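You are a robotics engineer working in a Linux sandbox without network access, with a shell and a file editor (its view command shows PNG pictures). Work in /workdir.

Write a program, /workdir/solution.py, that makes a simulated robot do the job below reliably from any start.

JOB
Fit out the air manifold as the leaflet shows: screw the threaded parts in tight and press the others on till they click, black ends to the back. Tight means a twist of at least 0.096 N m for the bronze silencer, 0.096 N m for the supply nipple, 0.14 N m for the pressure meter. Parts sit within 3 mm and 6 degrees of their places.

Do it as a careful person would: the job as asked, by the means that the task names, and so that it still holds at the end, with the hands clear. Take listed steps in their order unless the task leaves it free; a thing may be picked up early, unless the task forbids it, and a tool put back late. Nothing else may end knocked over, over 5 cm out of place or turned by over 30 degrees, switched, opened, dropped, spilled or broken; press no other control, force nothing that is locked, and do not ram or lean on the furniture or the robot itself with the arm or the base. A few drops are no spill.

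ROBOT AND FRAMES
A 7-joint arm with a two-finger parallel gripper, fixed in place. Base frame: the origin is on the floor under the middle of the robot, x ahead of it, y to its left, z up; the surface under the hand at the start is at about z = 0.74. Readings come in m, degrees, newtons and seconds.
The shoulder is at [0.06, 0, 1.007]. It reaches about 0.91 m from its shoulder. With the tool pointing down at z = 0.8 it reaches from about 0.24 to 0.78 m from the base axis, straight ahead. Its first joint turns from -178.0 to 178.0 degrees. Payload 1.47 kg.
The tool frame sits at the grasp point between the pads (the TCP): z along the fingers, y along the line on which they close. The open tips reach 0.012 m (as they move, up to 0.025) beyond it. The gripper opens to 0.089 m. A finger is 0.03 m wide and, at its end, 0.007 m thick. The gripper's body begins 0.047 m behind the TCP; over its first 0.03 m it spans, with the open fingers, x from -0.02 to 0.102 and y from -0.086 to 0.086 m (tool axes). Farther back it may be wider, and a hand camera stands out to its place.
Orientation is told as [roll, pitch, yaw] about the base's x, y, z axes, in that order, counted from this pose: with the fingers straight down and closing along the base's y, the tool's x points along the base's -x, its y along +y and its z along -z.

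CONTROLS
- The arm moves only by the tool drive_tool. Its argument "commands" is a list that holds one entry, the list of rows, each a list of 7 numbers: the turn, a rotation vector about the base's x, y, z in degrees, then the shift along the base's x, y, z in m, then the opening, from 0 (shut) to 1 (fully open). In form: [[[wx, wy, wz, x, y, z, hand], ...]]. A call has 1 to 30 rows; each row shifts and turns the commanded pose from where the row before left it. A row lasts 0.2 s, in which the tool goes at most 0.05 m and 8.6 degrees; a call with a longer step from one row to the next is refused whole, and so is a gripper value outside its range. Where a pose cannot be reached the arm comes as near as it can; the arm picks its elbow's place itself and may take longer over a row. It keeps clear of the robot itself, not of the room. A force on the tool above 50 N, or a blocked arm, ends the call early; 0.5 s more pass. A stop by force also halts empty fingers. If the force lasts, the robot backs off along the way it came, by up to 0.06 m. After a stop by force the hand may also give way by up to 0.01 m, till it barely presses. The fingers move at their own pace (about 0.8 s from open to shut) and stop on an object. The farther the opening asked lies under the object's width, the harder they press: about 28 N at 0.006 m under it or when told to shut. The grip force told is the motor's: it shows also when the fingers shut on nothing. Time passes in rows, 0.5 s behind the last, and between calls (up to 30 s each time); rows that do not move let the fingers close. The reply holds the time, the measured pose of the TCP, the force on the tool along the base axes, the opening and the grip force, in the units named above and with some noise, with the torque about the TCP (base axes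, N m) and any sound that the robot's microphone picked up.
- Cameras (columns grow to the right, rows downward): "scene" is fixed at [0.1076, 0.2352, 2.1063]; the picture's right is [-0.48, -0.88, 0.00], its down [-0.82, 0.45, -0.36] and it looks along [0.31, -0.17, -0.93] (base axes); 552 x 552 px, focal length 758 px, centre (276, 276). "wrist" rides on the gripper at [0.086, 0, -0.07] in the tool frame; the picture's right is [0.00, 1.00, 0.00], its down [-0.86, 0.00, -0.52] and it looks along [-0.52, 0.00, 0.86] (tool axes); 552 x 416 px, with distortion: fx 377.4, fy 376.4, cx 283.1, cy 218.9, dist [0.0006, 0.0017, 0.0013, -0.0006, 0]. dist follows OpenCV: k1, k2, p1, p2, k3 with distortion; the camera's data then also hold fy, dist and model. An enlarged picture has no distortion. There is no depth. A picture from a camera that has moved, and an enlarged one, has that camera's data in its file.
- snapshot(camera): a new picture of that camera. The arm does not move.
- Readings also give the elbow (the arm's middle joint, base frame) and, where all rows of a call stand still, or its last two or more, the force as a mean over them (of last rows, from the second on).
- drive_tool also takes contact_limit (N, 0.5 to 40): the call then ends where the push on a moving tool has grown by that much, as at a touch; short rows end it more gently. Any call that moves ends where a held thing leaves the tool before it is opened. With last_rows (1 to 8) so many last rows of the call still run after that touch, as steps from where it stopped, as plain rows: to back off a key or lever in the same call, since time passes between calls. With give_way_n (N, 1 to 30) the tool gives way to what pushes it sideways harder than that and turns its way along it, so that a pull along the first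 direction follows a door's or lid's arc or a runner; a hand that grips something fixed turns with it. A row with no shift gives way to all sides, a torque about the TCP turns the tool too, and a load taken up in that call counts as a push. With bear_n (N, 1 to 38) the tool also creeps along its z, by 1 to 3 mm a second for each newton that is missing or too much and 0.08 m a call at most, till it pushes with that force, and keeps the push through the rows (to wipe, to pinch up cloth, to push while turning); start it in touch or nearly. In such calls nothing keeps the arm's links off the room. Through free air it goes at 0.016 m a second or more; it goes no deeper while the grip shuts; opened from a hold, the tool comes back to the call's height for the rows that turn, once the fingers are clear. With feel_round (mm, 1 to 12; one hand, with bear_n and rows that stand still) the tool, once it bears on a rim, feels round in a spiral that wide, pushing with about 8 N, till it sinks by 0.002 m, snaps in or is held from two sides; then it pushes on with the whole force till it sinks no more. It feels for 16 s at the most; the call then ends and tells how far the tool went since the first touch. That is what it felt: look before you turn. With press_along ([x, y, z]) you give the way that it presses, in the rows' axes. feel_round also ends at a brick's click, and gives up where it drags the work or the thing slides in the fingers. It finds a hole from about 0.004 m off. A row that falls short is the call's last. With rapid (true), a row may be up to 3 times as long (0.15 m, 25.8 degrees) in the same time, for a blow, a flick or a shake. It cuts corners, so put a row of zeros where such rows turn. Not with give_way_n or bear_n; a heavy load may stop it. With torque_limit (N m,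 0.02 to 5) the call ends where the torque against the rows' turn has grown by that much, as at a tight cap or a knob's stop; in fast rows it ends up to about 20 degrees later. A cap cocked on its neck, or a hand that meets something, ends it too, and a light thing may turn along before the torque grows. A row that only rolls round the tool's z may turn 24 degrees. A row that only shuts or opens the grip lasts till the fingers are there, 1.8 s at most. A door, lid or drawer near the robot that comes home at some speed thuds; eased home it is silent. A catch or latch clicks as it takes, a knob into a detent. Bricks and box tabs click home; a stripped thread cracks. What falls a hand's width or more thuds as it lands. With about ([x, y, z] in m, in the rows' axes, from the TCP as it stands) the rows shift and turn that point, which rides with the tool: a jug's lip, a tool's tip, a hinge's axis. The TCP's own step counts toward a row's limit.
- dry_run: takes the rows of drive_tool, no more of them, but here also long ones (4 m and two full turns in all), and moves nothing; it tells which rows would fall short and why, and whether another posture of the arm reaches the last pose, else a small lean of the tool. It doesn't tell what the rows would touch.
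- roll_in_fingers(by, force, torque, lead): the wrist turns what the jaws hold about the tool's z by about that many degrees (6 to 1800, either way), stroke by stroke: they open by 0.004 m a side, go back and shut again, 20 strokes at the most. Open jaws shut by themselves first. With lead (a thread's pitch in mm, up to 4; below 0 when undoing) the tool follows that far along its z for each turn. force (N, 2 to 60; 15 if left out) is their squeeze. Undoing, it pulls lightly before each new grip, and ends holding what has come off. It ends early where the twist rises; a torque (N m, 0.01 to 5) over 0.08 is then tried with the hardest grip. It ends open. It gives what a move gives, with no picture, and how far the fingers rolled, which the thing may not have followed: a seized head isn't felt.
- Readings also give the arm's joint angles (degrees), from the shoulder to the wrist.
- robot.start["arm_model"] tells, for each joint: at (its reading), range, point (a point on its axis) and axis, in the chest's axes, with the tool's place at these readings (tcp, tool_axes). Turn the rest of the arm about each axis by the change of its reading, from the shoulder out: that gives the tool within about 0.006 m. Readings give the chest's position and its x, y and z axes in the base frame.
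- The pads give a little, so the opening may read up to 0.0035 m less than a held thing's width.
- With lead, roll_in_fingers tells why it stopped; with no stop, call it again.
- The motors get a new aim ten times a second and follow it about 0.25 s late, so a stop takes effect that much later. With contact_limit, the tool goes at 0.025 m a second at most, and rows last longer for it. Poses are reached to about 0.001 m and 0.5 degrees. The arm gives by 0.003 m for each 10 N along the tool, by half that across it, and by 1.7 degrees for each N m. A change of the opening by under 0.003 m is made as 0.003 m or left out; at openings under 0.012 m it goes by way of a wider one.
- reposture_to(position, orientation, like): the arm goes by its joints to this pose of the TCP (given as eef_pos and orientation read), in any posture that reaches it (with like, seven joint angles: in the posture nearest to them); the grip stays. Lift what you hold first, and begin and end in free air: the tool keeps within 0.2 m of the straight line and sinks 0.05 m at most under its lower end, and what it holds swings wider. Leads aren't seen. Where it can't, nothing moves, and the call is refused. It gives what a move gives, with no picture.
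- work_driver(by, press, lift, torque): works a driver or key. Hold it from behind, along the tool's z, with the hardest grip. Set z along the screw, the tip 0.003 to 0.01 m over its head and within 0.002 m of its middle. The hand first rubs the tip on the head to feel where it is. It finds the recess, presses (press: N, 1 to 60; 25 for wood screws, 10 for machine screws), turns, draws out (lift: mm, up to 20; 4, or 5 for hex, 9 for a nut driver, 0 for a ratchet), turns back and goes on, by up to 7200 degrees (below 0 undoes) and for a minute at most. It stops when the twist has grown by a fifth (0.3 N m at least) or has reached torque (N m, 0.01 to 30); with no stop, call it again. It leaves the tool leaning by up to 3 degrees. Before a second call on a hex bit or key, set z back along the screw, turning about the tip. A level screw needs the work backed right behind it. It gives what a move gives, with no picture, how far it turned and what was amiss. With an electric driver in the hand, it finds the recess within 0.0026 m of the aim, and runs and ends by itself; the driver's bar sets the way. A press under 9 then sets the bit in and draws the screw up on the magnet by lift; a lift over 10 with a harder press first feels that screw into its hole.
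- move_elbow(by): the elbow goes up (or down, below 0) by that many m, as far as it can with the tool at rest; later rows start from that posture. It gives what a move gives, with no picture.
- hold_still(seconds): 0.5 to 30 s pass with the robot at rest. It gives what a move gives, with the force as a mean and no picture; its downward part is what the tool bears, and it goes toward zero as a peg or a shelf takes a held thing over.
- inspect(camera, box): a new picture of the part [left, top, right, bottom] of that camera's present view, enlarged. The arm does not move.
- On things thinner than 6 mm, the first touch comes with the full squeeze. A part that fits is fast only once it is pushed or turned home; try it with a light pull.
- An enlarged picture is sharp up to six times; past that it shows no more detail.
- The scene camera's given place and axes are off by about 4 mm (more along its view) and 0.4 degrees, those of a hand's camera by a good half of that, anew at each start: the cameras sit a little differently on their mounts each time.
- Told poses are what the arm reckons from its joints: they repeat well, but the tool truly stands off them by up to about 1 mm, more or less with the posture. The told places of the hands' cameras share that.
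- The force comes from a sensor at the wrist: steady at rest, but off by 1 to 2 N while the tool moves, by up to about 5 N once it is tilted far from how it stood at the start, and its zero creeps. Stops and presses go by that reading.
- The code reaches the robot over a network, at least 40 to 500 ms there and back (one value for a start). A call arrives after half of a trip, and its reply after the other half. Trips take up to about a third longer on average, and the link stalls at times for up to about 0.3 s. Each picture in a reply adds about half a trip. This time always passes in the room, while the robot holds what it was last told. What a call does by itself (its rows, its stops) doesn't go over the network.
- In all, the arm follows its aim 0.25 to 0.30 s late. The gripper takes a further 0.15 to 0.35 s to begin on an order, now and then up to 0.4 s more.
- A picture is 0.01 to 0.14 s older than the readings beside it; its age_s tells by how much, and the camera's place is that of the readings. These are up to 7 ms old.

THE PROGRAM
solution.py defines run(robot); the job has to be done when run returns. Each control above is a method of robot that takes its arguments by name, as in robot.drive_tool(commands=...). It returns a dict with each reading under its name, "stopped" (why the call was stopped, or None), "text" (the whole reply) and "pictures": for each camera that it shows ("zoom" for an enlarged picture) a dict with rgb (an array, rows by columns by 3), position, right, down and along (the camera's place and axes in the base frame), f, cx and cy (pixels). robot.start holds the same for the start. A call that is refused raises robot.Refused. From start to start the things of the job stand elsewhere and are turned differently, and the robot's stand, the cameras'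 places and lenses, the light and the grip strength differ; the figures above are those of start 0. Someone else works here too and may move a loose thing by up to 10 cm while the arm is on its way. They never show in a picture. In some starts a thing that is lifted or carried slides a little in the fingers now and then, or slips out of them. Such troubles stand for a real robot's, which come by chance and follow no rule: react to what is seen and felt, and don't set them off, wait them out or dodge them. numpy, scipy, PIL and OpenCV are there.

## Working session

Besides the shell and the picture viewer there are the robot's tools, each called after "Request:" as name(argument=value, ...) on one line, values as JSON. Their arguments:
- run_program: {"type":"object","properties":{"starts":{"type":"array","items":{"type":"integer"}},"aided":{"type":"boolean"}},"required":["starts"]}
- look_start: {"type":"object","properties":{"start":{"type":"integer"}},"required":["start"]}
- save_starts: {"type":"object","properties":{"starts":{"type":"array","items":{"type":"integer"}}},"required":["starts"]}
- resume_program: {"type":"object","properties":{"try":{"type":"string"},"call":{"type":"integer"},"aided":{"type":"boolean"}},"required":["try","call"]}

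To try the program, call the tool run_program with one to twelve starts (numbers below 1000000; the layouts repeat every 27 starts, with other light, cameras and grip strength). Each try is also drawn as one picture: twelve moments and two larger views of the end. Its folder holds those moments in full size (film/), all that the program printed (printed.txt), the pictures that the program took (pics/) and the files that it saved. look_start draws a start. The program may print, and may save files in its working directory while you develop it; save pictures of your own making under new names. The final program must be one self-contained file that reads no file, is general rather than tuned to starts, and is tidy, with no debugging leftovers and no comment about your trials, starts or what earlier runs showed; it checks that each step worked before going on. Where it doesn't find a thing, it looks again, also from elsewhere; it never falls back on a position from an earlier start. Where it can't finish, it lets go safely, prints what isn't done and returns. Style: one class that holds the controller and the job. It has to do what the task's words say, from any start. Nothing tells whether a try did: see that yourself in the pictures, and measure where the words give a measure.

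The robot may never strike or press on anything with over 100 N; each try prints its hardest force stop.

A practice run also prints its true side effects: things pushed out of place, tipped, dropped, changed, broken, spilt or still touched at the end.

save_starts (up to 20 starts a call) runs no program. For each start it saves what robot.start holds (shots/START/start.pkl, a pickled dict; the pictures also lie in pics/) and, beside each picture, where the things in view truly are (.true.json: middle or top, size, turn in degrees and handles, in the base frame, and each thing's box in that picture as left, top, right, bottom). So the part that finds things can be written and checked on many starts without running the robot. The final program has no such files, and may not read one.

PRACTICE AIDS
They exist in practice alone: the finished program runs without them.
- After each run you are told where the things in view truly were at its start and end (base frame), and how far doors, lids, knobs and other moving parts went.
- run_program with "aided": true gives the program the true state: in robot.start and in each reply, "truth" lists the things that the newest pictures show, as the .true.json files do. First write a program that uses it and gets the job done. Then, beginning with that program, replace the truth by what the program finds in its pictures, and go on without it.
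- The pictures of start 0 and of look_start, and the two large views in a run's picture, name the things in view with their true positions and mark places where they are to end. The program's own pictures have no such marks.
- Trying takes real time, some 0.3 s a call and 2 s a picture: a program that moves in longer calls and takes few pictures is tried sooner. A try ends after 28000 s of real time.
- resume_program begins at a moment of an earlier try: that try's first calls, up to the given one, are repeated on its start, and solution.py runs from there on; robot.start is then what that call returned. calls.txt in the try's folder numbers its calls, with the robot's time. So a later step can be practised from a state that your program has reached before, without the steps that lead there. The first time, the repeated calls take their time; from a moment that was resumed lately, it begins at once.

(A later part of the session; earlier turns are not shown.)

```bash
cd /workdir; cat dev/src/a_geom.py dev/src/b_models.py
```

```text
"""Fits out the air manifold: finds each part, stands it up if it lies, and screws or presses it home."""
from types import SimpleNamespace as Record

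import cv2
import numpy as np
from scipy.sparse import csr_matrix
from scipy.spatial import cKDTree
from scipy.spatial.transform import Rotation

MM = 0.001
X, Y, Z = np.eye(3)
FINGERS_DOWN = np.diag([-1.0, 1.0, -1.0])
FULL_OPENING = 0.0889
CAMERA_PLACE = np.array([0.086, 0.0, -0.07])
CAMERA_AXES = np.array([[0.0, 1.0, 0.0], [-0.8548, 0.0, -0.5189], [-0.5189, 0.0, 0.8548]]).T


# ---------------------------------------------------------------- poses (4 x 4, also stacked)

def unit(v):
    return v / np.linalg.norm(v, axis=-1, keepdims=True).clip(1e-9)


def pose(place=(0, 0, 0), axes=np.eye(3)):
    place, axes = np.asarray(place, float), np.asarray(axes, float)
    out = np.zeros(np.broadcast_shapes(place.shape[:-1], axes.shape[:-2]) + (4, 4))
    out[..., :3, :3], out[..., :3, 3], out[..., 3, 3] = axes, place, 1
    return out


def turn(axis, degrees):
    vectors = np.radians(np.asarray(degrees, float))[..., None] * axis
    return pose(axes=Rotation.from_rotvec(vectors).as_matrix())


def inverse(frame):
    axes = np.swapaxes(frame[..., :3, :3], -1, -2)
    return pose(-(axes @ frame[..., :3, 3:])[..., 0], axes)


def carry(frame, points):
    return np.asarray(points) @ frame[:3, :3].T + frame[:3, 3]


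def raised(frame, height):
    return pose(np.multiply.outer(height, Z)) @ frame


def turn_between(first, second):
    """The rotation vector, in degrees about the base's axes, that leads from one pose to another."""
    return Rotation.from_matrix(second[:3, :3] @ first[:3, :3].T).as_rotvec(degrees=True)


def angle(a, b):
    return np.degrees(np.arccos(np.clip(np.sum(unit(a) * unit(b), axis=-1), -1, 1)))


def axes_along(z, y):
    z = unit(z)
    x = unit(np.cross(y, z))
    return np.stack([x, np.cross(z, x), z], axis=-1)


def nudge(step):
    """A small motion given as three shifts and three turns in radians."""
    step = np.asarray(step)
    return pose(step[..., :3], Rotation.from_rotvec(step[..., 3:]).as_matrix())


# ---------------------------------------------------------------- solids
# A solid is a prism: its frame, and three half sizes plus a radius that rounds it about its z.

def box(x0, x1, y0, y1, z0, z1):
    low, high = np.array([x0, y0, z0]) * MM, np.array([x1, y1, z1]) * MM
    return pose((low + high) / 2)[None], np.append(np.abs(high - low) / 2, 0)[None]


def rod(diameter, z0, z1, x=0, y=0):
    return pose(np.array([x, y, (z0 + z1) / 2]) * MM)[None], np.array([[0, 0, z1 - z0, diameter]]) * MM / 2


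def joined(solids):
    frames, sizes = zip(*solids)
    return np.concatenate(frames, axis=-3), np.concatenate(sizes)


def placed(frame, solids, margin=0.0):
    sizes = solids[1]
    round_ = sizes[:, 3:] > 0
    return frame[..., None, :, :] @ solids[0], sizes + margin * np.where(round_, [0, 0, 1, 1], [1, 1, 1, 0])


def extent(axes, sizes, directions):
    local = directions @ axes
    return (np.abs(local) @ sizes[..., :3, None])[..., 0] + sizes[..., 3:] * np.hypot(local[..., 0], local[..., 1])


def clearance(moving, fixed, enough=0.02):
    """For each of many placings of the moving solids, their least distance to the fixed ones."""
    (frames, sizes), (fixed_frames, fixed_sizes) = moving, fixed
    frames = frames.reshape((-1,) + frames.shape[-3:])
    half, fixed_half = (s[:, :3] + s[:, 3:] * [1, 1, 0] for s in (sizes, fixed_sizes))
    offsets = frames[:, :, None, :3, 3] - fixed_frames[:, :3, 3]
    local = np.einsum('nkmi,mij->nkmj', offsets, fixed_frames[:, :3, :3], optimize=True)
    outside = local - local.clip(-fixed_half, fixed_half)
    near = np.linalg.norm(outside, axis=-1) < np.linalg.norm(half, axis=1)[:, None] + enough
    n, k, m = np.nonzero(near)
    a, b, offset = frames[n, k, :3, :3], fixed_frames[m, :3, :3], offsets[n, k, m]
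    rows_a, rows_b = a.transpose(0, 2, 1), b.transpose(0, 2, 1)
    radial = [offset - r[:, 2] * np.sum(offset * r[:, 2], axis=1, keepdims=True) for r in (rows_a, rows_b)]
    directions = unit(np.concatenate([rows_a, rows_b, np.cross(rows_a[:, :, None], rows_b[:, None]).reshape(-1, 9, 3),
                                      np.stack(radial + [(b @ outside[n, k, m, :, None])[..., 0]], axis=1)], axis=1))
    gaps = (np.abs(directions @ offset[..., None])[..., 0]
            - extent(a, sizes[k], directions) - extent(b, fixed_sizes[m], directions))
    gaps[np.linalg.norm(directions, axis=-1) < 0.5] = -1
    least = np.full(len(frames), enough)
    np.minimum.at(least, n, gaps.max(axis=1))
    return least


def tip_reach(opening):
    """How far the fingertips stand beyond the TCP; the fingers swing forward as they close."""
    return np.sqrt(0.055 ** 2 - (opening / 2 - 0.009) ** 2) - 0.030


def finger_solids(opening, closing_to=None):
    """The fingers and their linkage, with the room that they sweep in closing."""
    inner = opening if closing_to is None else closing_to
    y0, y1, tip = inner / 2 / MM, opening / 2 / MM, tip_reach(inner) / MM
    return joined(solid for s in (1, -1) for solid in (
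        box(-15.5, 15.5, s * y0, s * (y1 + 7), tip - 43, tip),
        box(-9, 9, s * y1, s * (y1 + 14.5), tip - 43, tip - 9.5),
        box(-13, 13, s * y1, s * (y1 + 24), tip - 60, tip - 39),
        box(-11, 11, s * y1, s * (y1 + 42), -100, tip - 54)))


PALM = joined([box(-23, 23, -56, 56, -80, -45), box(-41, 41, -58, 58, -152, -72), box(-62, -35, -26, 26, -140, -82),
               box(68, 118, -20, 20, -108, -56), box(35, 90, -10, 10, -135, -85), rod(104, -320, -150)])


# ---------------------------------------------------------------- the arm

def arm_from(start):
    """The arm's axes in the base frame, and a table of postures that seeds the inverse kinematics."""
    model = start['arm_model']
    chest = pose(start['chest position'], np.transpose(start['chest axes']))
    axes = unit(np.array(model['axis']) @ chest[:3, :3].T)
    low, high = np.radians(model['range']).T
    low, high = np.maximum(low + 0.17, np.radians([-120, -80, -180, 34, -180, -75, -180])), high - 0.17
    high[[0, 3, 5]] = np.radians([120, 150, 120])
    arm = Record(zero=np.radians(model['at']), low=low, high=high, axes=axes, points=carry(chest, model['point']),
                 cross=np.array([np.cross(np.eye(3), axis) for axis in axes]),
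                 tool=chest @ pose(model['tcp'], Rotation.from_matrix(np.transpose(model['tool_axes'])).as_matrix()))
    postures = np.random.default_rng(0).uniform(low, high, (200000, 7)) * [0.8, 1, 0.1, 1, 1, 1, 1]
    tools = np.concatenate([forward(arm, chunk)[0] for chunk in np.split(postures, 20)])
    useful = (tools[:, 2, 2] < 0.2) & (tools[:, 0, 3] > 0.1) & (np.abs(tools[:, 2, 3] - 0.95) < 0.35)
    arm.postures, arm.tree = postures[useful], cKDTree(pose_key(tools[useful]))
    return arm


def pose_key(tools):
    return np.hstack([tools[:, :3, 3], 0.15 * tools[:, :3, 1], 0.3 * tools[:, :3, 2]])


def forward(arm, postures):
    """The tool's pose, and a point and the axis of every joint, for each posture."""
    count = len(postures)
    axes, shift = np.tile(np.eye(3), (count, 1, 1)), np.zeros((count, 3))
    points, directions = np.empty((2, count, 7, 3))
    change = (postures - arm.zero)[:, :, None, None]
    turns = np.eye(3) + np.sin(change) * arm.cross + (1 - np.cos(change)) * (arm.cross @ arm.cross)
    for j in range(7):
        points[:, j], directions[:, j] = axes @ arm.points[j] + shift, axes @ arm.axes[j]
        axes = axes @ turns[:, j]
        shift = points[:, j] - axes @ arm.points[j]
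    return pose(shift, axes) @ arm.tool, points, directions


def follow(arm, goals, postures, rounds=10, relax=0):
    """Postures near the given ones that reach the goals, and whether they do.

    The first `relax` rounds also draw the elbow up and the joints away from their stops."""
    for step in range(rounds):
        tools, points, directions = forward(arm, postures)
        twist = np.cross(tools[:, :3, :3], goals[:, :3, :3], axis=1).sum(axis=2) / 2
        error = np.hstack([goals[:, :3, 3] - tools[:, :3, 3], 0.25 * twist])[..., None]
        columns = np.concatenate([np.cross(directions, tools[:, None, :3, 3] - points), 0.25 * directions], axis=2)
        rows = columns.transpose(0, 2, 1)
        drift = np.zeros_like(postures)
        if step < relax:
            drift -= 0.4 * (postures - postures.clip(arm.low + 0.25, arm.high - 0.25))
            drift[:, 2] -= 0.3 * postures[:, 2]
        damping = (1e-3 if step < relax else 3e-5) * np.eye(6)
        change = (columns @ np.linalg.solve(rows @ columns + damping, error - rows @ drift[..., None]))[..., 0] + drift
        change *= np.minimum(1, 0.5 / np.abs(change).max(axis=1, keepdims=True).clip(1e-9))
        postures = (postures + change).clip(arm.low, arm.high)
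    facing = np.sum(tools[:, :3, :3] * goals[:, :3, :3], axis=(1, 2)) > 2
    return postures, facing & (np.linalg.norm(error[..., 0], axis=1) < 0.0004)


def strain(arm, postures):
    """How awkward postures are: elbow swung aside, joints near their stops, arm stretched or wrist straight."""
    near_stop = np.abs(postures - postures.clip(arm.low + 0.3, arm.high - 0.3)).sum(axis=1)
    return (0.6 * np.abs(postures[:, 2]) + 3 * near_stop + 0.15 * np.abs(postures[:, 4]) + 2 * (1 - postures[:, 3]).clip(0)
            + 4 * (0.45 - np.abs(postures[:, 5])).clip(0) + 0.5 * (postures[:, 5] < 0))


def link_solids(arm, postures):
    """The upper arm, the forearm and the wrist's housing."""
    _, points, directions = forward(arm, postures)
    frames = [pose((points[:, a] + points[:, b]) / 2, axes_along(points[:, b] - points[:, a], directions[:, 3]))
              for a, b in ((1, 3), (3, 5))]
    frames.append(pose(points[:, 5], axes_along(directions[:, 5], directions[:, 4])))
    return np.stack(frames, axis=1), np.array([[0, 0, 0.2, 0.1], [0, 0, 0.175, 0.09], [0, 0, 0.095, 0.06]])
from a_geom import *
#---


# ---------------------------------------------------------------- what things look like (sizes in mm)

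def turned(colour, diameters, heights, x=0, y=0, sides=20):
    """A convex piece round an upright axis; the diameters are taken over its corners."""
    diameters, heights = np.broadcast_arrays(diameters, heights)
    turns = np.arange(sides) * 2 * np.pi / sides
    circle = np.stack([np.cos(turns), np.sin(turns), 0 * turns], axis=1) / 2
    mean = np.average(diameters[1:] + diameters[:-1], weights=np.diff(heights)) / 2
    return Record(colour=colour, rings=np.array([circle * d + [x, y, z] for d, z in zip(diameters, heights)]) * MM,
                  solid=rod(mean * np.cos(np.pi / sides / 2), heights[0], heights[-1], x, y))


def slab(colour, x0, x1, y0, y1, z0, z1):
    rings = np.array([[[x0, y0, z], [x1, y0, z], [x1, y1, z], [x0, y1, z]] for z in (z0, z1)]) * MM
    return Record(colour=colour, rings=rings, solid=box(x0, x1, y0, y1, z0, z1))


def hole(diameter, x, y, z=0):
    return turned('shade', diameter, (z - 0.05, z + 0.05), x, y, sides=16)


def model(spacing, *pieces):
    """Points along the edges of convex pieces, each with its direction and the two faces that meet there."""
    samples = []
    for number, piece in enumerate(pieces):
        rings, onward = piece.rings, np.roll(piece.rings, -1, axis=1)
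        sides = unit(np.cross(unit(onward - rings)[1:], unit(np.diff(rings, axis=0))))
        up = np.broadcast_to(Z, sides[:1].shape)
        for edges in ((rings, onward, np.concatenate([-up, sides]), np.concatenate([sides, up])),
                      (rings[:-1], rings[1:], sides, np.roll(sides, 1, axis=1))):
            for a, b, face, other in zip(*(part.reshape(-1, 3) for part in edges)):
                length = np.linalg.norm(b - a)
                count = int(length / (spacing * MM) + 1) * (length > 0.4 * MM)
                samples += [[*(a + (b - a) * (k + 0.5) / count), *unit(b - a), *face, *other, length / count, number]
                            for k in range(count)]
    samples = np.array(samples)
    corners = np.concatenate([piece.rings.reshape(-1, 3) for piece in pieces])
    numbers = samples[:, 13].astype(int)
    creased = np.array([piece.colour in ('metal', 'grey') and piece.rings.shape[1] <= 6 for piece in pieces])
    return Record(points=samples[:, :3], tangents=samples[:, 3:6], faces=samples[:, 6:12].reshape(-1, 2, 3),
                  lengths=samples[:, 12], piece=numbers, creased=creased[numbers], corners=corners,
                  colours=np.array([piece.colour for piece in pieces]), solids=joined(p.solid for p in pieces),
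                  middle=(corners.min(axis=0) + corners.max(axis=0)) / 2, size=np.ptp(corners, axis=0).max())


STATIONS = {'red': 63, 'green': 21, 'blue': -21, 'white': -63}
THREADED_HOLES = {'meter': [(-30, 122)], 'silencer': [(37, -110), (-37, -110)], 'nipple': [(0, -141)]}
CAP_STEM = (34, 120)
WIDE_HOLES = [(27, 74), (27, 28), (27, -14), (27, -70)]
NARROW_HOLES = [(-27, 72), (-27, 26), (-27, -20), (-27, -66)]

MANIFOLD = model(
    7, slab('white', -55, 55, -86, 86, -32, 0), slab('metal', -55, 55, -158, -86, -32, 0),
    slab('metal', -55, 55, 86, 152, -32, 0), slab('metal', -62, 62, -181, 175, -36, -32),
    turned('metal', 10, (0, 12), *CAP_STEM, sides=12),
    *[slab(colour, -23, -15, y - 13, y + 13, 0, 0.05) for colour, y in STATIONS.items() if colour != 'white'],
    *[turned('brass', d, (0, 5.5), x, y, sides=12) for y in STATIONS.values() for d, x in ((8.1, 2), (5.1, 38))],
    *[hole(10.4, -38, y) for y in STATIONS.values()],
    *[hole(12.2, x, y) for holes in THREADED_HOLES.values() for x, y in holes])
HOLDER = model(7, slab('white', -50, 50, -96, 96, -18, 0), *[hole(12.9, x, y) for x, y in WIDE_HOLES],
               *[hole(11, x, y) for x, y in NARROW_HOLES])
LEAFLET = model(15, slab('white', 0, 3, -210, 210, 0, 305))


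def thread(colour):
    return turned(colour, (10, 11.5, 11.5), (-9, -8, 0), sides=16)


def valve_model(colour):
    return model(3.5, slab(colour, -31, 31, -12, 12, 0, 29.9), slab('black', 5.5, 30, -10.7, 10.7, 29.9, 47.6),
                 slab('white', -20.1, 20.1, 12, 12.1, 13.4, 24.6), slab('white', -20.1, 20.1, -12.1, -12, 13.4, 24.6),
                 turned('yellow', 6, (29.9, 32), x=-19.7, sides=8), turned('metal', 8, (47.6, 50), x=18, sides=8))


MODELS = dict(
    meter=model(3, turned('black', (37, 40, 40, 37), (9, 10.5, 27.6, 29.1), sides=28),
                turned('white', 35.7, (29.1, 29.2), sides=28), turned('brass', 15, (0, 9), sides=12), thread('brass')),
    silencer=model(2, turned('brass', 22, (0, 11.5), sides=6), turned('brass', (17.4, 13.6, 10.6), (11.5, 34.2, 35.7)),
                   thread('brass')),
    nipple=model(2, turned('metal', 22, (0, 12), sides=6), turned('metal', 12.5, (12, 21), sides=16),
                 turned('metal', 9.2, (21, 26), sides=16), turned('metal', (11, 11, 9), (26, 33.7, 34.7), sides=16),
                 thread('metal')),
    cap=model(3, turned('orange', (29.8, 29.8, 26.4), (0, 21.8, 24), sides=24), hole(13.4, 0, 0)),
    red=valve_model('red'), green=valve_model('green'), blue=valve_model('blue'),
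    blank=model(3, slab('grey', -31, 31, -12, 12, 0, 17.9), slab('black', 16, 28, -10, 10, 17.9, 18),
                hole(8.6, -18, 0), hole(5.6, 18, 0)),
    fitting=model(2, turned('black', (14, 15.9, 15.9, 14), (0, 1, 15.4, 16.4)), turned('blue', 14, (16.4, 21)),
                  turned('metal', (8.5, 10.1, 10.1), (-9.4, -8.2, 0), sides=16)),
    stopper=model(2, turned('brass', (13.6, 16, 16, 13.6), (0, 1.2, 16.6, 17.8)),
                  turned('brass', (7, 10, 10), (-10.2, -8.7, 0), sides=16)))


# ---------------------------------------------------------------- how the parts lie, are held and are fitted

# How much of a part's outline a picture must confirm. Bare metal mirrors the mat, and plain shapes match by chance.
LEAST_SHARE = 0.45
LEAST_SHARES = dict(nipple=0.33, cap=0.55, blank=0.55, stopper=0.55)


def grip(axis, width, *spans, charge=0):
    """A way to close the fingers on a part: along that axis, or across a round one, with points for the pads to cover."""
    lines = [np.linspace(low, high, 1 if low == high else 5 if axis is not None else 8) for low, high in spans]
    points = np.array(np.meshgrid(*lines)).reshape(3, -1).T * MM
    return Record(axis=axis, width=width * MM, least=(width - 5) * MM, points=points, centre=points.mean(axis=0), charge=charge)


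def kind_of(name, patch, rests, sides, grips, crown, lead, stem=0, torque=None):
    """A kind of part. `patch` is the colour to look out for, with its radius and its height on the part.

    `sides` are the directions that may point up when it is laid down, `crown` is the point to press on,
    and `lead` tells how far above its seat the part stands when it misses its hole."""
    shape, (colour, radius, height) = MODELS[name], patch
    return Record(name=name, shape=shape, colour=colour, radius=radius * MM, anchor=height * MM * Z, rests=np.array(rests),
                  sides=np.array(sides), grips=grips, round=grips[0].axis is None, crown=np.array(crown) * MM, lead=lead * MM,
                  stem=stem * MM, torque=torque, least_share=LEAST_SHARES.get(name, LEAST_SHARE))


def round_kind(name, patch, tilts, bands, top, stem=0, torque=None):
    """A round part that rests at these tilts, at the first of them when it lies on its side.

    `bands` maps the diameters by which it can be held to the heights between which they lie."""
    middle = (top - stem) / 2
    grips = [grip(None, diameter, (0, 0), (0, 0), band) for diameter, band in bands.items()]
    grips.append(grip(Z, top + stem, (-3, 3), (-3, 3), (middle, middle), charge=1.5))
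    sides = turn(Z, np.arange(0, 360, 5))[:, :3, :3] @ turn(Y, -tilts[0])[:3, 2]
    rests = [turn(Y, tilt) @ turn(Z, 30) for tilt in tilts]
    return kind_of(name, patch, rests, sides, grips, (0, 0, top), stem or 12, stem, torque)


def block_kind(name, patch, height, crown, tallest, more_rests=()):
    """A valve or the blanking plate; `tallest` tells how high it is at its black end."""
    rests = [turn(X, roll) for roll in (0, 90, -90, 180)] + [turn(Y, 90), turn(Y, -90), *more_rests]
    grips = [grip(Y, 24, (-14, 14), (0, 0), (3, height - 3)), grip(X, 62, (0, 0), (-9, 9), (3, height - 3)),
             grip(Z, tallest, (12, 22), (-4, 4), (tallest / 2, tallest / 2), charge=1.5)]
    return kind_of(name, patch, rests, (Y, -Y), grips, crown, 7.8)


KINDS = {part.name: part for part in (
    *[block_kind(colour, (colour, 9, 16), 30, (5.5, 0, 47.6), 50, [turn(Y, -25) @ turn(X, 180)])
      for colour in ('red', 'green', 'blue')],
    round_kind('cap', ('orange', 9, 12), (90, 0, 180), {30: (2, 22)}, 24),
    round_kind('silencer', ('brass', 6, 13), (97, 180, 0), {22: (0.5, 11.5), 16: (18, 34)}, 36, stem=9, torque=0.096),
    round_kind('stopper', ('yellow', 5, 7), (90, 180, 0), {16: (1, 17)}, 18, stem=10),
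    round_kind('fitting', ('blue', 2.2, 18), (90, 180, 0), {16: (1, 16)}, 21, stem=10),
    round_kind('meter', ('grey', 11, 19), (90, 0, 53, 180), {40: (10, 28)}, 29, stem=9, torque=0.14),
    block_kind('blank', ('white', 8, 9), 18, (0, 0, 18), 18),
    round_kind('nipple', ('grey', 4, 9), (90, 180, 0), {22: (0.5, 11.5), 12: (19, 33)}, 35, stem=9, torque=0.096))}

STEPS = [(name, *place) for name, places in THREADED_HOLES.items() for place in places] + [('cap', *CAP_STEM)] + [
    ('blank' if colour == 'white' else colour, 20, y) for colour, y in STATIONS.items()] + [
    ('stopper' if colour == 'white' else 'fitting', -38, y) for colour, y in STATIONS.items()]

MANIFOLD_SOLIDS = joined([box(-55, 55, -158, 152, -36, 0), box(-62, 62, -181, 175, -36, -32), rod(10, 0, 12, *CAP_STEM),
                          *[rod(10, -32, -29, x, y) for x in (-52, 52) for y in (-171, 165)],
                          box(-3, 41, -68, 68, 0, 7)])
MANIFOLD_TOP = Record(x=(-55, 55), y=(-158, 152), z=0, holes=[step[1:] for step in STEPS])
MANIFOLD_NOOKS = [*[Record(x=(-62, 62), y=ledge, z=-32, holes=[]) for ledge in ((-181, -168), (162, 175))],
                  *[Record(x=side, y=(-181, 175), z=-36, holes=[]) for side in ((-76, -65), (65, 76))]]
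HOLDER_SOLIDS = box(-50, 50, -96, 96, -18, 0)
HOLDER_TOP = Record(x=(-50, 50), y=(-96, 96), z=0, holes=WIDE_HOLES + NARROW_HOLES)
LEAFLET_LEAN = turn(Y, 29)
LEAFLET_SOLIDS = joined([placed(LEAFLET_LEAN, box(-2, 20, -212, 212, 0, 307)), box(70, 200, -212, 212, 0, 110),
                         box(130, 170, -212, 212, 0, 220)])
```

```bash
cd /workdir; cat dev/src/c_vision.py
```

```text
from b_models import *
#---


# ---------------------------------------------------------------- pictures

MAT_COLOUR = np.array([70.0, 84.0, 75.0])
HUES = dict(red=(2, 14, 0.17), orange=(34, 12, 0.22), brass=(66, 26, 0.2), yellow=(77, 14, 0.4),
            green=(142, 16, 0.31), blue=(245, 28, 0.15))
CUBE = np.array(np.meshgrid([-1, 1], [-1, 1], [-1, 1])).reshape(3, -1).T
NOTHING = np.zeros((0, 4, 4)), np.zeros((0, 4))


def ramp(values, zero, one):
    return np.clip((values - zero) / (one - zero), 0, 1)


def tones(rgb):
    """Brightness, redness and yellowness."""
    red, green, blue = np.moveaxis(rgb, -1, 0)
    value = np.maximum(np.maximum(red, green), blue)
    return value, (red - green) / (value + 12), (green - blue) / (value + 12)


def likeness(colour, rgb):
    """From 0 to 1, how well pixels pass for a colour."""
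    value, a, b = tones(rgb)
    strength = np.hypot(a, b)
    if colour in HUES:
        hue, width, least = HUES[colour]
        off = np.abs((np.degrees(np.arctan2(b, a)) - hue + 180) % 360 - 180)
        return ramp(off, 1.5 * width, width) * ramp(strength, 0.75 * least, 1.25 * least)
    if colour == 'shade':
        return np.ones_like(value)
    if colour == 'mat':
        return ramp(-a, 0.04, 0.08) * ramp(b, -0.08, -0.02)
    neutral = ramp(strength, 0.2, 0.12) * ramp(-a, 0.11, 0.05)
    if colour == 'white':
        return neutral * ramp(value, 65, 115)
    if colour == 'black':
        return np.maximum(neutral * ramp(value, 105, 70), ramp(value, 28, 18))
    return neutral if colour == 'grey' else np.maximum(neutral, 0.6 * ramp(strength, 0.4, 0.3))


def contrast(colour, inner, outer):
    """How much two sets of pixels differ, for an edge with that colour on its inner side."""
    red, green, blue = np.moveaxis(outer - inner, -1, 0)
    light = (red + green + blue) / 3
    change = np.sqrt(0.3 * light ** 2 + 2 * (red - green) ** 2 + (green - blue) ** 2)
    return change * (light > 0) if colour == 'shade' else change


def edge_evidence(colour, inner, outer):
    level = (tones(inner)[0] + tones(outer)[0]) / 2
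    alike = 0 if colour in ('shade', 'metal', 'grey') else likeness(colour, outer)
    return likeness(colour, inner) * (1 - 0.5 * alike) * ramp(contrast(colour, inner, outer) / (level + 20), 0.03, 0.16)


def mat_gains(pictures):
    """The factors that give the bench mat, which fills most of a wide picture, its usual colour."""
    pixels = np.concatenate([picture['rgb'][::4, ::4].reshape(-1, 3) for picture in pictures]).astype(float)
    return MAT_COLOUR / np.median(pixels[pixels[:, 1] > 1.08 * pixels[:, 0]], axis=0)


def view_of(picture, gains, mount=np.eye(4), hand=None):
    """A picture with its camera; `mount` corrects the camera's told place and `hand` is what blocks its sight."""
    axes = Rotation.from_matrix(np.transpose([picture['right'], picture['down'], picture['along']])).as_matrix()
    focal, centre = np.array([picture['f'], picture.get('fy', picture['f'])]), np.array([picture['cx'], picture['cy']]) - 0.5
    rgb = picture['rgb']
    if picture.get('dist') is not None:
        matrix = np.array([[focal[0], 0, centre[0]], [0, focal[1], centre[1]], [0, 0, 1]])
        rgb = cv2.undistort(rgb, matrix, np.array(picture['dist']))
    rgb = cv2.GaussianBlur(np.float32(rgb * gains), (0, 0), 0.7)
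    return Record(rgb=rgb, frame=pose(picture['position'], axes) @ mount, focal=focal, centre=centre, hand=hand)


def project(view, points):
    local = (points - view.frame[:3, 3]) @ view.frame[:3, :3]
    return local[..., :2] / local[..., 2:].clip(0.01) * view.focal + view.centre


def rays(view, pixels):
    flat = (pixels - view.centre) / view.focal
    return np.concatenate([flat, np.ones_like(flat[..., :1])], axis=-1) @ view.frame[:3, :3].T


def on_level(view, pixel, heights):
    ray = rays(view, np.asarray(pixel, float))
    return view.frame[:3, 3] + ray * ((heights - view.frame[2, 3]) / ray[..., 2])[..., None]


def in_picture(view, pixels, border=2):
    return np.all((pixels > border) & (pixels < np.array(view.rgb.shape[1::-1]) - 1 - border), axis=-1)


def first_hits(eyes, points, solids):
    """How far in front of each point the line of sight enters each solid; minus infinity where it misses it."""
    frames, sizes = solids
    axes = np.float32(frames[:, :3, :3].transpose(1, 2, 0).reshape(3, -1))
    start = (np.float32(points) @ axes).reshape(len(points), 3, -1) - np.float32(inverse(frames)[:, :3, 3].T * -1)
    way = (np.float32(unit(points - eyes)) @ axes).reshape(start.shape) + np.float32(1e-9)
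    half, radius = np.float32(sizes[:, :3] + sizes[:, 3:] * [1, 1, 0]).T, np.float32(sizes[:, 3])
    middle, span = -start / way, half / np.abs(way)
    enter, leave = (middle - span).max(axis=1), (middle + span).min(axis=1)
    flat = way[:, 0] ** 2 + way[:, 1] ** 2
    middle = -(start[:, 0] * way[:, 0] + start[:, 1] * way[:, 1]) / flat
    square = middle ** 2 - (start[:, 0] ** 2 + start[:, 1] ** 2 - radius ** 2) / flat
    span = np.where(radius > 0, np.sqrt(square.clip(0)), np.inf)
    enter, leave = np.maximum(enter, middle - span), np.minimum(leave, middle + span)
    return np.where(enter < leave, -enter, -np.inf)


def in_sight(view, points, others=None):
    """Which points lie in the picture, with neither the hand nor the other solids before them."""
    seen = in_picture(view, project(view, points))
    for solids in (view.hand, others):
        if solids is not None and seen.any():
            seen[seen] = first_hits(view.frame[:3, 3], points[seen], solids).max(axis=1) < 0.7 * MM
    return seen


def outline(shape, frames, view):
    """For each pose of a model, the edge points that show as a border of their colour.

    Returns the pose's and the point's number, the point in the base frame, and the direction out of its piece."""
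    eyes = (inverse(frames) @ view.frame[:, 3])[:, :3]
    facing = [eyes @ face.T > np.sum(face * shape.points, axis=1) for face in shape.faces.transpose(1, 0, 2)]
    crease = facing[0] & facing[1] & shape.creased
    which, index = np.nonzero((facing[0] != facing[1]) | crease)
    points, own = shape.points[index], shape.piece[index]
    out = unit(np.cross(points - eyes[which], shape.tangents[index]))
    out[np.sum(out * shape.faces[index].sum(axis=1), axis=1) < 0] *= -1
    hits = first_hits(eyes[which], points + 0.3 * MM * out, shape.solids)
    hits[np.arange(len(own)), own] = -np.inf
    merges = (shape.colours[:, None] == shape.colours)[own] & (hits > -np.inf) & ~shape.creased[index, None]
    keep = ~np.any(merges | (hits > 1.2 * MM), axis=1)
    which, axes = which[keep], frames[which[keep], :3, :3]
    return which, index[keep], (axes @ points[keep, :, None])[..., 0] + frames[which, :3, 3], (axes @ out[keep, :, None])[..., 0]


def sample(rgb, pixels):
    return cv2.remap(rgb, *np.float32(np.moveaxis(pixels, -1, 0)), cv2.INTER_LINEAR, borderMode=cv2.BORDER_REPLICATE)


def find_edges(shape, frame, view, reach, others=None):
    """Looks across the model's outline, up to `reach` either way, for the edges that the picture shows."""
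    _, index, points, out = outline(shape, frame[None], view)
    seen = in_sight(view, points, others)
    if seen.sum() < 5:
        return None
    index, points, out = index[seen], points[seen], out[seen]
    pixel = np.linalg.norm(points - view.frame[:3, 3], axis=1) / view.focal[0]
    pitch = np.maximum(reach / 6, 0.6 * pixel)
    steps = np.arange(-9, 10)
    profile = sample(view.rgb, project(view, points[:, None] + (pitch[:, None] * steps)[..., None] * out[:, None]))
    evidence, slope = np.zeros((2, len(points), 13))
    colours = shape.colours[shape.piece[index]]
    for colour in set(colours):
        rows = profile[colours == colour]
        evidence[colours == colour] = edge_evidence(colour, rows[:, :-6], rows[:, 6:])
        slope[colours == colour] = contrast(colour, rows[:, 2:-4], rows[:, 4:-2])
    inner = slope[:, 1:-1]
    peaks = (inner >= slope[:, :-2]) & (inner > slope[:, 2:])
    merit = peaks * evidence[:, 1:-1] * np.sqrt(inner / slope.max(axis=1, keepdims=True).clip(1e-6))
    best = (merit * np.exp(-(steps[4:-4] / 6) ** 2)).argmax(axis=1)
    before, top, after = (slope[np.arange(len(points)), best + k] for k in range(3))
    offsets = (best - 5 + (0.5 * (after - before) / (2 * top - before - after).clip(1e-6)).clip(-0.5, 0.5)) * pitch
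    return Record(points=points, out=out, offsets=offsets, pitch=pitch, index=index,
                  merit=merit[np.arange(len(points)), best], lengths=shape.lengths[index])


def fit(shape, frame, views, spread, reaches=(3, 2, 1.2, 0.8), axes=np.eye(3), others=None, calibrate=False):
    """Moves a model till its outline lies on the pictures' edges.

    `spread` tells how far it may be off along and about the given axes (mm, degrees). With `calibrate` the
    camera's mount is corrected as well. Returns the pose, the share and the length of the outline that is
    confirmed, that length less a charge for the rest, and the mount's correction."""
    units = np.repeat([MM, np.radians(1)], 3)
    prior = (np.append(spread, np.repeat([3, 0.4], 3) if calibrate else np.full(6, 1e-4)) * np.tile(units, 2)) ** -2.0
    total, mount, length, whole = np.zeros(12), np.eye(4), 0.0, 1e-9
    for reach in reaches:
        centre, rows, found = carry(frame, shape.middle), [], []
        for view in views:
            view = Record(**{**vars(view), 'frame': view.frame @ mount})
            edges = find_edges(shape, frame, view, reach * MM, others)
            if edges:
                found.append(edges)
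                rows.append(np.hstack([edges.out @ axes, np.cross(edges.points - centre, edges.out) @ axes,
                                       -edges.out @ view.frame[:3, :3], np.zeros_like(edges.out)]))
                rows[-1][:, 9:] = -np.cross(edges.points - view.frame[:3, 3], edges.out) @ view.frame[:3, :3]
        if not found:
            break
        rows = np.concatenate(rows)
        offsets, pitch, merit, lengths = (np.concatenate([getattr(edges, name) for edges in found])
                                          for name in ('offsets', 'pitch', 'merit', 'lengths'))
        weights = merit / (pitch + 0.1 * MM) ** 2 * min(1, 30 * len(found) / len(rows))
        step = np.zeros(12)
        for scale in (4, 2.5, 1.5, 1.5):
            robust = weights / (1 + ((offsets - rows @ step) / (scale * pitch)) ** 2) ** 2
            step = np.linalg.solve(rows.T @ (rows * robust[:, None]) + np.diag(prior),
                                   rows.T @ (robust * offsets) - prior * total)
        total += step
        about = pose(centre, axes)
        frame, mount = about @ nudge(step[:6]) @ inverse(about) @ frame, mount @ nudge(step[6:])
        confirmed = ramp(merit, 0.1, 0.5) * ramp(np.abs(offsets - rows @ step) / np.maximum(pitch, 0.25 * MM), 3, 1.5)
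        length, whole = confirmed @ lengths, lengths.sum()
    return Record(frame=frame, share=length / whole, length=length, gain=length - 0.35 * whole, mount=mount)


def guesses(shape, frames, view, slack, count=3):
    """The likeliest few of many poses of a model, each moved level by up to `slack` to where it suits best."""
    middle = carry(frames[0], shape.middle)
    scale = view.focal[0] / np.linalg.norm(middle - view.frame[:3, 3])
    step = max(1.0, 0.025 * shape.size * scale)
    play = int(slack * scale / step + 1)
    half = int(1.1 * shape.size * scale / step) + play
    corner = project(view, middle) - half * step
    blurred = cv2.blur(view.rgb, (int(step) | 1,) * 2)
    grid = np.moveaxis(np.mgrid[:2 * half + 1, :2 * half + 1][::-1], 0, -1) * step + corner
    shifted = np.array([sample(blurred, grid + 1.5 * step * np.array([np.cos(way), np.sin(way)]))
                        for way in np.arange(12) * np.pi / 6])
    seen = in_sight(view, on_level(view, grid[::3, ::3].reshape(-1, 2), middle[2])).reshape(len(grid[::3]), -1)
    seen = cv2.resize(np.float32(seen), grid.shape[:2], interpolation=cv2.INTER_NEAREST)
    names, numbers = np.unique(shape.colours, return_inverse=True)
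    maps = np.array([(edge_evidence(name, np.roll(shifted, 6, axis=0), shifted) - 0.35) * seen for name in names], np.float32)
    windows = np.lib.stride_tricks.sliding_window_view(maps, (2 * play + 1,) * 2, axis=(2, 3))
    which, index, points, out = outline(shape, frames, view)
    pixels = project(view, points)
    across = project(view, points + MM * out) - pixels
    way = np.rint(np.arctan2(across[:, 1], across[:, 0]) * 6 / np.pi).astype(int) % 12
    column, row = np.rint((pixels - corner) / step - play).astype(int).clip(0, windows.shape[2] - 1).T
    votes = windows[numbers[shape.piece[index]], way, row, column].reshape(len(which), -1)
    scores = csr_matrix((np.float32(shape.lengths[index]), (which, np.arange(len(which)))), (len(frames), len(which))) @ votes
    chosen = []
    for k in np.argsort(-scores.max(axis=1)):
        if all(np.abs(frames[k, :3, :3] - other[:3, :3]).max() > 0.4 for other in chosen):
            centre = carry(frames[k], shape.middle)
            shift = (np.array(divmod(scores[k].argmax(), 2 * play + 1))[::-1] - play) * step
            chosen.append(pose(on_level(view, project(view, centre) + shift, centre[2]) - centre) @ frames[k])
            if len(chosen) == count:
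                break
    return chosen


def spots(view, colour, radius, level, others=None):
    """The pixels at the middle of patches of a colour that are at least about that large, off the known solids."""
    size = radius * view.focal[0] / np.linalg.norm(on_level(view, view.centre, level) - view.frame[:3, 3])
    shrink = max(1.0, size / 2.5)
    small = cv2.resize(view.rgb, None, fx=1 / shrink, fy=1 / shrink, interpolation=cv2.INTER_AREA)
    mask = np.float32(likeness(colour, small))
    for frame, sizes in zip(*joined([solids for solids in (view.hand, others) if solids is not None] + [NOTHING])):
        corners = carry(frame, CUBE * (sizes[:3] + sizes[3] * np.array([0.9, 0.9, 0])))
        if np.any((corners - view.frame[:3, 3]) @ view.frame[:3, 2] > 0.02):
            cv2.fillConvexPoly(mask, cv2.convexHull(np.int32(project(view, corners) / shrink)), 0)
    cover = sum(weight * cv2.GaussianBlur(mask, (0, 0), width * size / shrink, borderType=cv2.BORDER_CONSTANT)
                for weight, width in ((1, 0.8), (0.3, 2)))
    rows, columns = np.nonzero((cover > 0.42) & (cover == cv2.dilate(cover, np.ones((9, 9)))))
    pixels = (np.stack([columns, rows], axis=1)[np.argsort(-cover[rows, columns])] + 0.5) * shrink - 0.5
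    apart = [k for k, pixel in enumerate(pixels) if np.all(np.linalg.norm(pixels[:k] - pixel, axis=1) > 1.5 * size)]
    return pixels[apart]


def poses_at(view, pixel, rests, anchor, yaw_step):
    """The resting poses, turned every way, with the anchor point where that pixel shows it."""
    frames = (turn(Z, np.arange(0, 360, yaw_step))[:, None] @ rests).reshape(-1, 4, 4)
    anchors = (frames @ np.append(anchor, 1))[:, :3]
    return pose(on_level(view, pixel, anchors[:, 2]) - anchors) @ frames


def find_fixture(shape, views, rest, colour, radius, anchor, slack):
    """The best match for a large thing that stands on the bench."""
    fits, coarse = [], shape.size / MM / 25
    for view in views:
        for pixel in spots(view, colour, radius, carry(rest, anchor)[2])[:5]:
            if within_reach(on_level(view, pixel, carry(rest, anchor)[2]), 1.2):
                rough = guesses(shape, poses_at(view, pixel, rest[None], anchor, 4), view, slack, 1)[0]
                frames = poses_at(view, project(view, carry(rough, anchor)), rest[None], anchor, 4)
                fits += [fit(shape, frame, [view], (30, 30, 3, 0.3, 0.3, 8), (coarse, coarse / 2, 3))
                         for frame in guesses(shape, frames, view, slack / 3, 2)]
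    fits = [fit(shape, found.frame, views, (9, 9, 5, 0.3, 0.3, 3), (9, 6, 4))
            for found in sorted(fits, key=lambda found: -found.gain)[:4]]
    return max(fits, key=lambda found: found.gain, default=None)


def within_reach(point, distance=1.0):
    return point[0] > 0.15 and np.hypot(point[0], point[1]) < distance


def likely_poses(kind, turns, view, pixel, level, yaw_step):
    """The likeliest few poses of a part that touches that level in one of these ways, about where the pixel shows it."""
    rests = raised(turns, level - (turns[:, 2, :3] @ kind.shape.corners.T).min(axis=1))
    return guesses(kind.shape, poses_at(view, pixel, rests, kind.anchor, yaw_step), view, 0.4 * kind.shape.size)


def match_part(kind, view, pixel, level, others):
    """The best few fits of a part that rests on that level, about where the pixel shows it."""
    return [fit(kind.shape, frame, [view], (4, 4, 1, 2, 2, 6), (3, 1.5, 1), others=others)
            for frame in likely_poses(kind, kind.rests, view, pixel, level, 7.5)]


def propped_poses(kind, views, point, level, others):
    """The likeliest few poses of a part about that point that is propped up on something, turned any way."""
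    rolls = turn(Z, [0, 30] if kind.round else np.arange(0, 360, 22.5))
    fits = [fit(kind.shape, frame, views, (6, 6, 8, 12, 12, 12), (6, 4, 2.5, 1.5), others=others)
            for view in views for tilt in range(10, 180, 20)
            for frame in likely_poses(kind, turn(Y, tilt) @ rolls, view, project(view, point), level, 15)]
    return [match.frame for match in sorted(fits, key=lambda match: -match.gain)[:4]]


def reversals(shape, frame):
    """The poses of a model that fill much the same room as this one: upside down, or end for end."""
    return frame @ pose(shape.middle) @ turn(np.eye(3), 180) @ pose(-shape.middle)


def bench_outline(views, level):
    """The polygon round all that the pictures show of the bench mat."""
    points = []
    for view in views:
        mask = cv2.erode(np.uint8(likeness('mat', cv2.blur(view.rgb, (5, 5))) > 0.9), np.ones((7, 7)))
        patches = cv2.findContours(mask, cv2.RETR_EXTERNAL, cv2.CHAIN_APPROX_SIMPLE)[0]
        if patches:
            points.append(on_level(view, max(patches, key=cv2.contourArea)[:, 0], level))
    return cv2.convexHull(np.float32(np.concatenate(points)[:, :2]))


def inside(polygon, point):
    return cv2.pointPolygonTest(polygon, (float(point[0]), float(point[1])), True)


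def find_parts(kinds, views, level, bench, others):
    """The parts of these kinds that the pictures show on the bench, apart from the known solids."""
    found, known = [], placed(np.eye(4), others, 2 * MM)
    for kind in kinds:
        for view in views:
            masked = known
            for pixel in spots(view, kind.colour, kind.radius, level + 0.01, known):
                point = on_level(view, pixel, level + 0.012)
                if within_reach(point) and inside(bench, point) > 0.02 and (
                        masked is known or in_sight(view, point[None], known)[0]):
                    best = max(match_part(kind, view, pixel, level, others), key=lambda match: match.gain)
                    solids = placed(best.frame, kind.shape.solids)
                    if best.gain > 0.3 * kind.shape.size and clearance(solids, others)[0] > -6 * MM:
                        overall = fit(kind.shape, best.frame, views, (2, 2, 1, 1, 1, 3), (2, 1.5), others=others)
                        found.append(Record(kind=kind, frame=best.frame, floor=level, gain=best.gain + overall.gain))
                        if best.share > 0.75 and best.gain > 1.4 * kind.shape.size:
                            known = joined([known, solids])
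    return found


def find_on_top(kinds, view, fixture, face, others):
    """The parts of these kinds that a picture shows on a level face of a fixture, or in its holes."""
    found, floor = [], fixture[2, 3] + face.z * MM
    for kind in kinds:
        lines = [np.linspace(low, high, int((high - low) * MM / (0.7 * kind.shape.size)) + 2) for low, high in (face.x, face.y)]
        points = carry(fixture, np.array(np.meshgrid(*lines, face.z + 10)).reshape(3, -1).T * MM)
        matches = [match for pixel in project(view, points[in_sight(view, points)])
                   for match in match_part(kind, view, pixel, floor, others)]
        matches += [fit(kind.shape, site_on(fixture, *place) @ turn(Z, yaw), [view], (1.5, 1.5, 0.7, 2, 2, 15), (3, 1.5, 1),
                        others=others) for place in face.holes for yaw in (0, 30) if kind.stem]
        found += [Record(kind=kind, frame=match.frame, floor=floor, gain=1.5 * match.gain) for match in matches
                  if match.share > kind.least_share + 0.1 and match.gain > 0.5 * kind.shape.size]
    return found


def site_on(fixture, x, y):
    return fixture @ pose([x * MM, y * MM, 0])


def solids_of(part, margin=0.0):
    return placed(part.frame, part.kind.shape.solids, margin)


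def distinct(found, wanted):
    """The matches that explain the most, no two in the same room and no more of a kind than are wanted."""
    kept, wanted = [], list(wanted)
    for match in sorted(found, key=lambda match: -match.gain):
        if match.kind.name in wanted and all(clearance(solids_of(match), solids_of(other))[0] > -4 * MM for other in kept):
            kept.append(match)
            wanted.remove(match.kind.name)
    return kept
```

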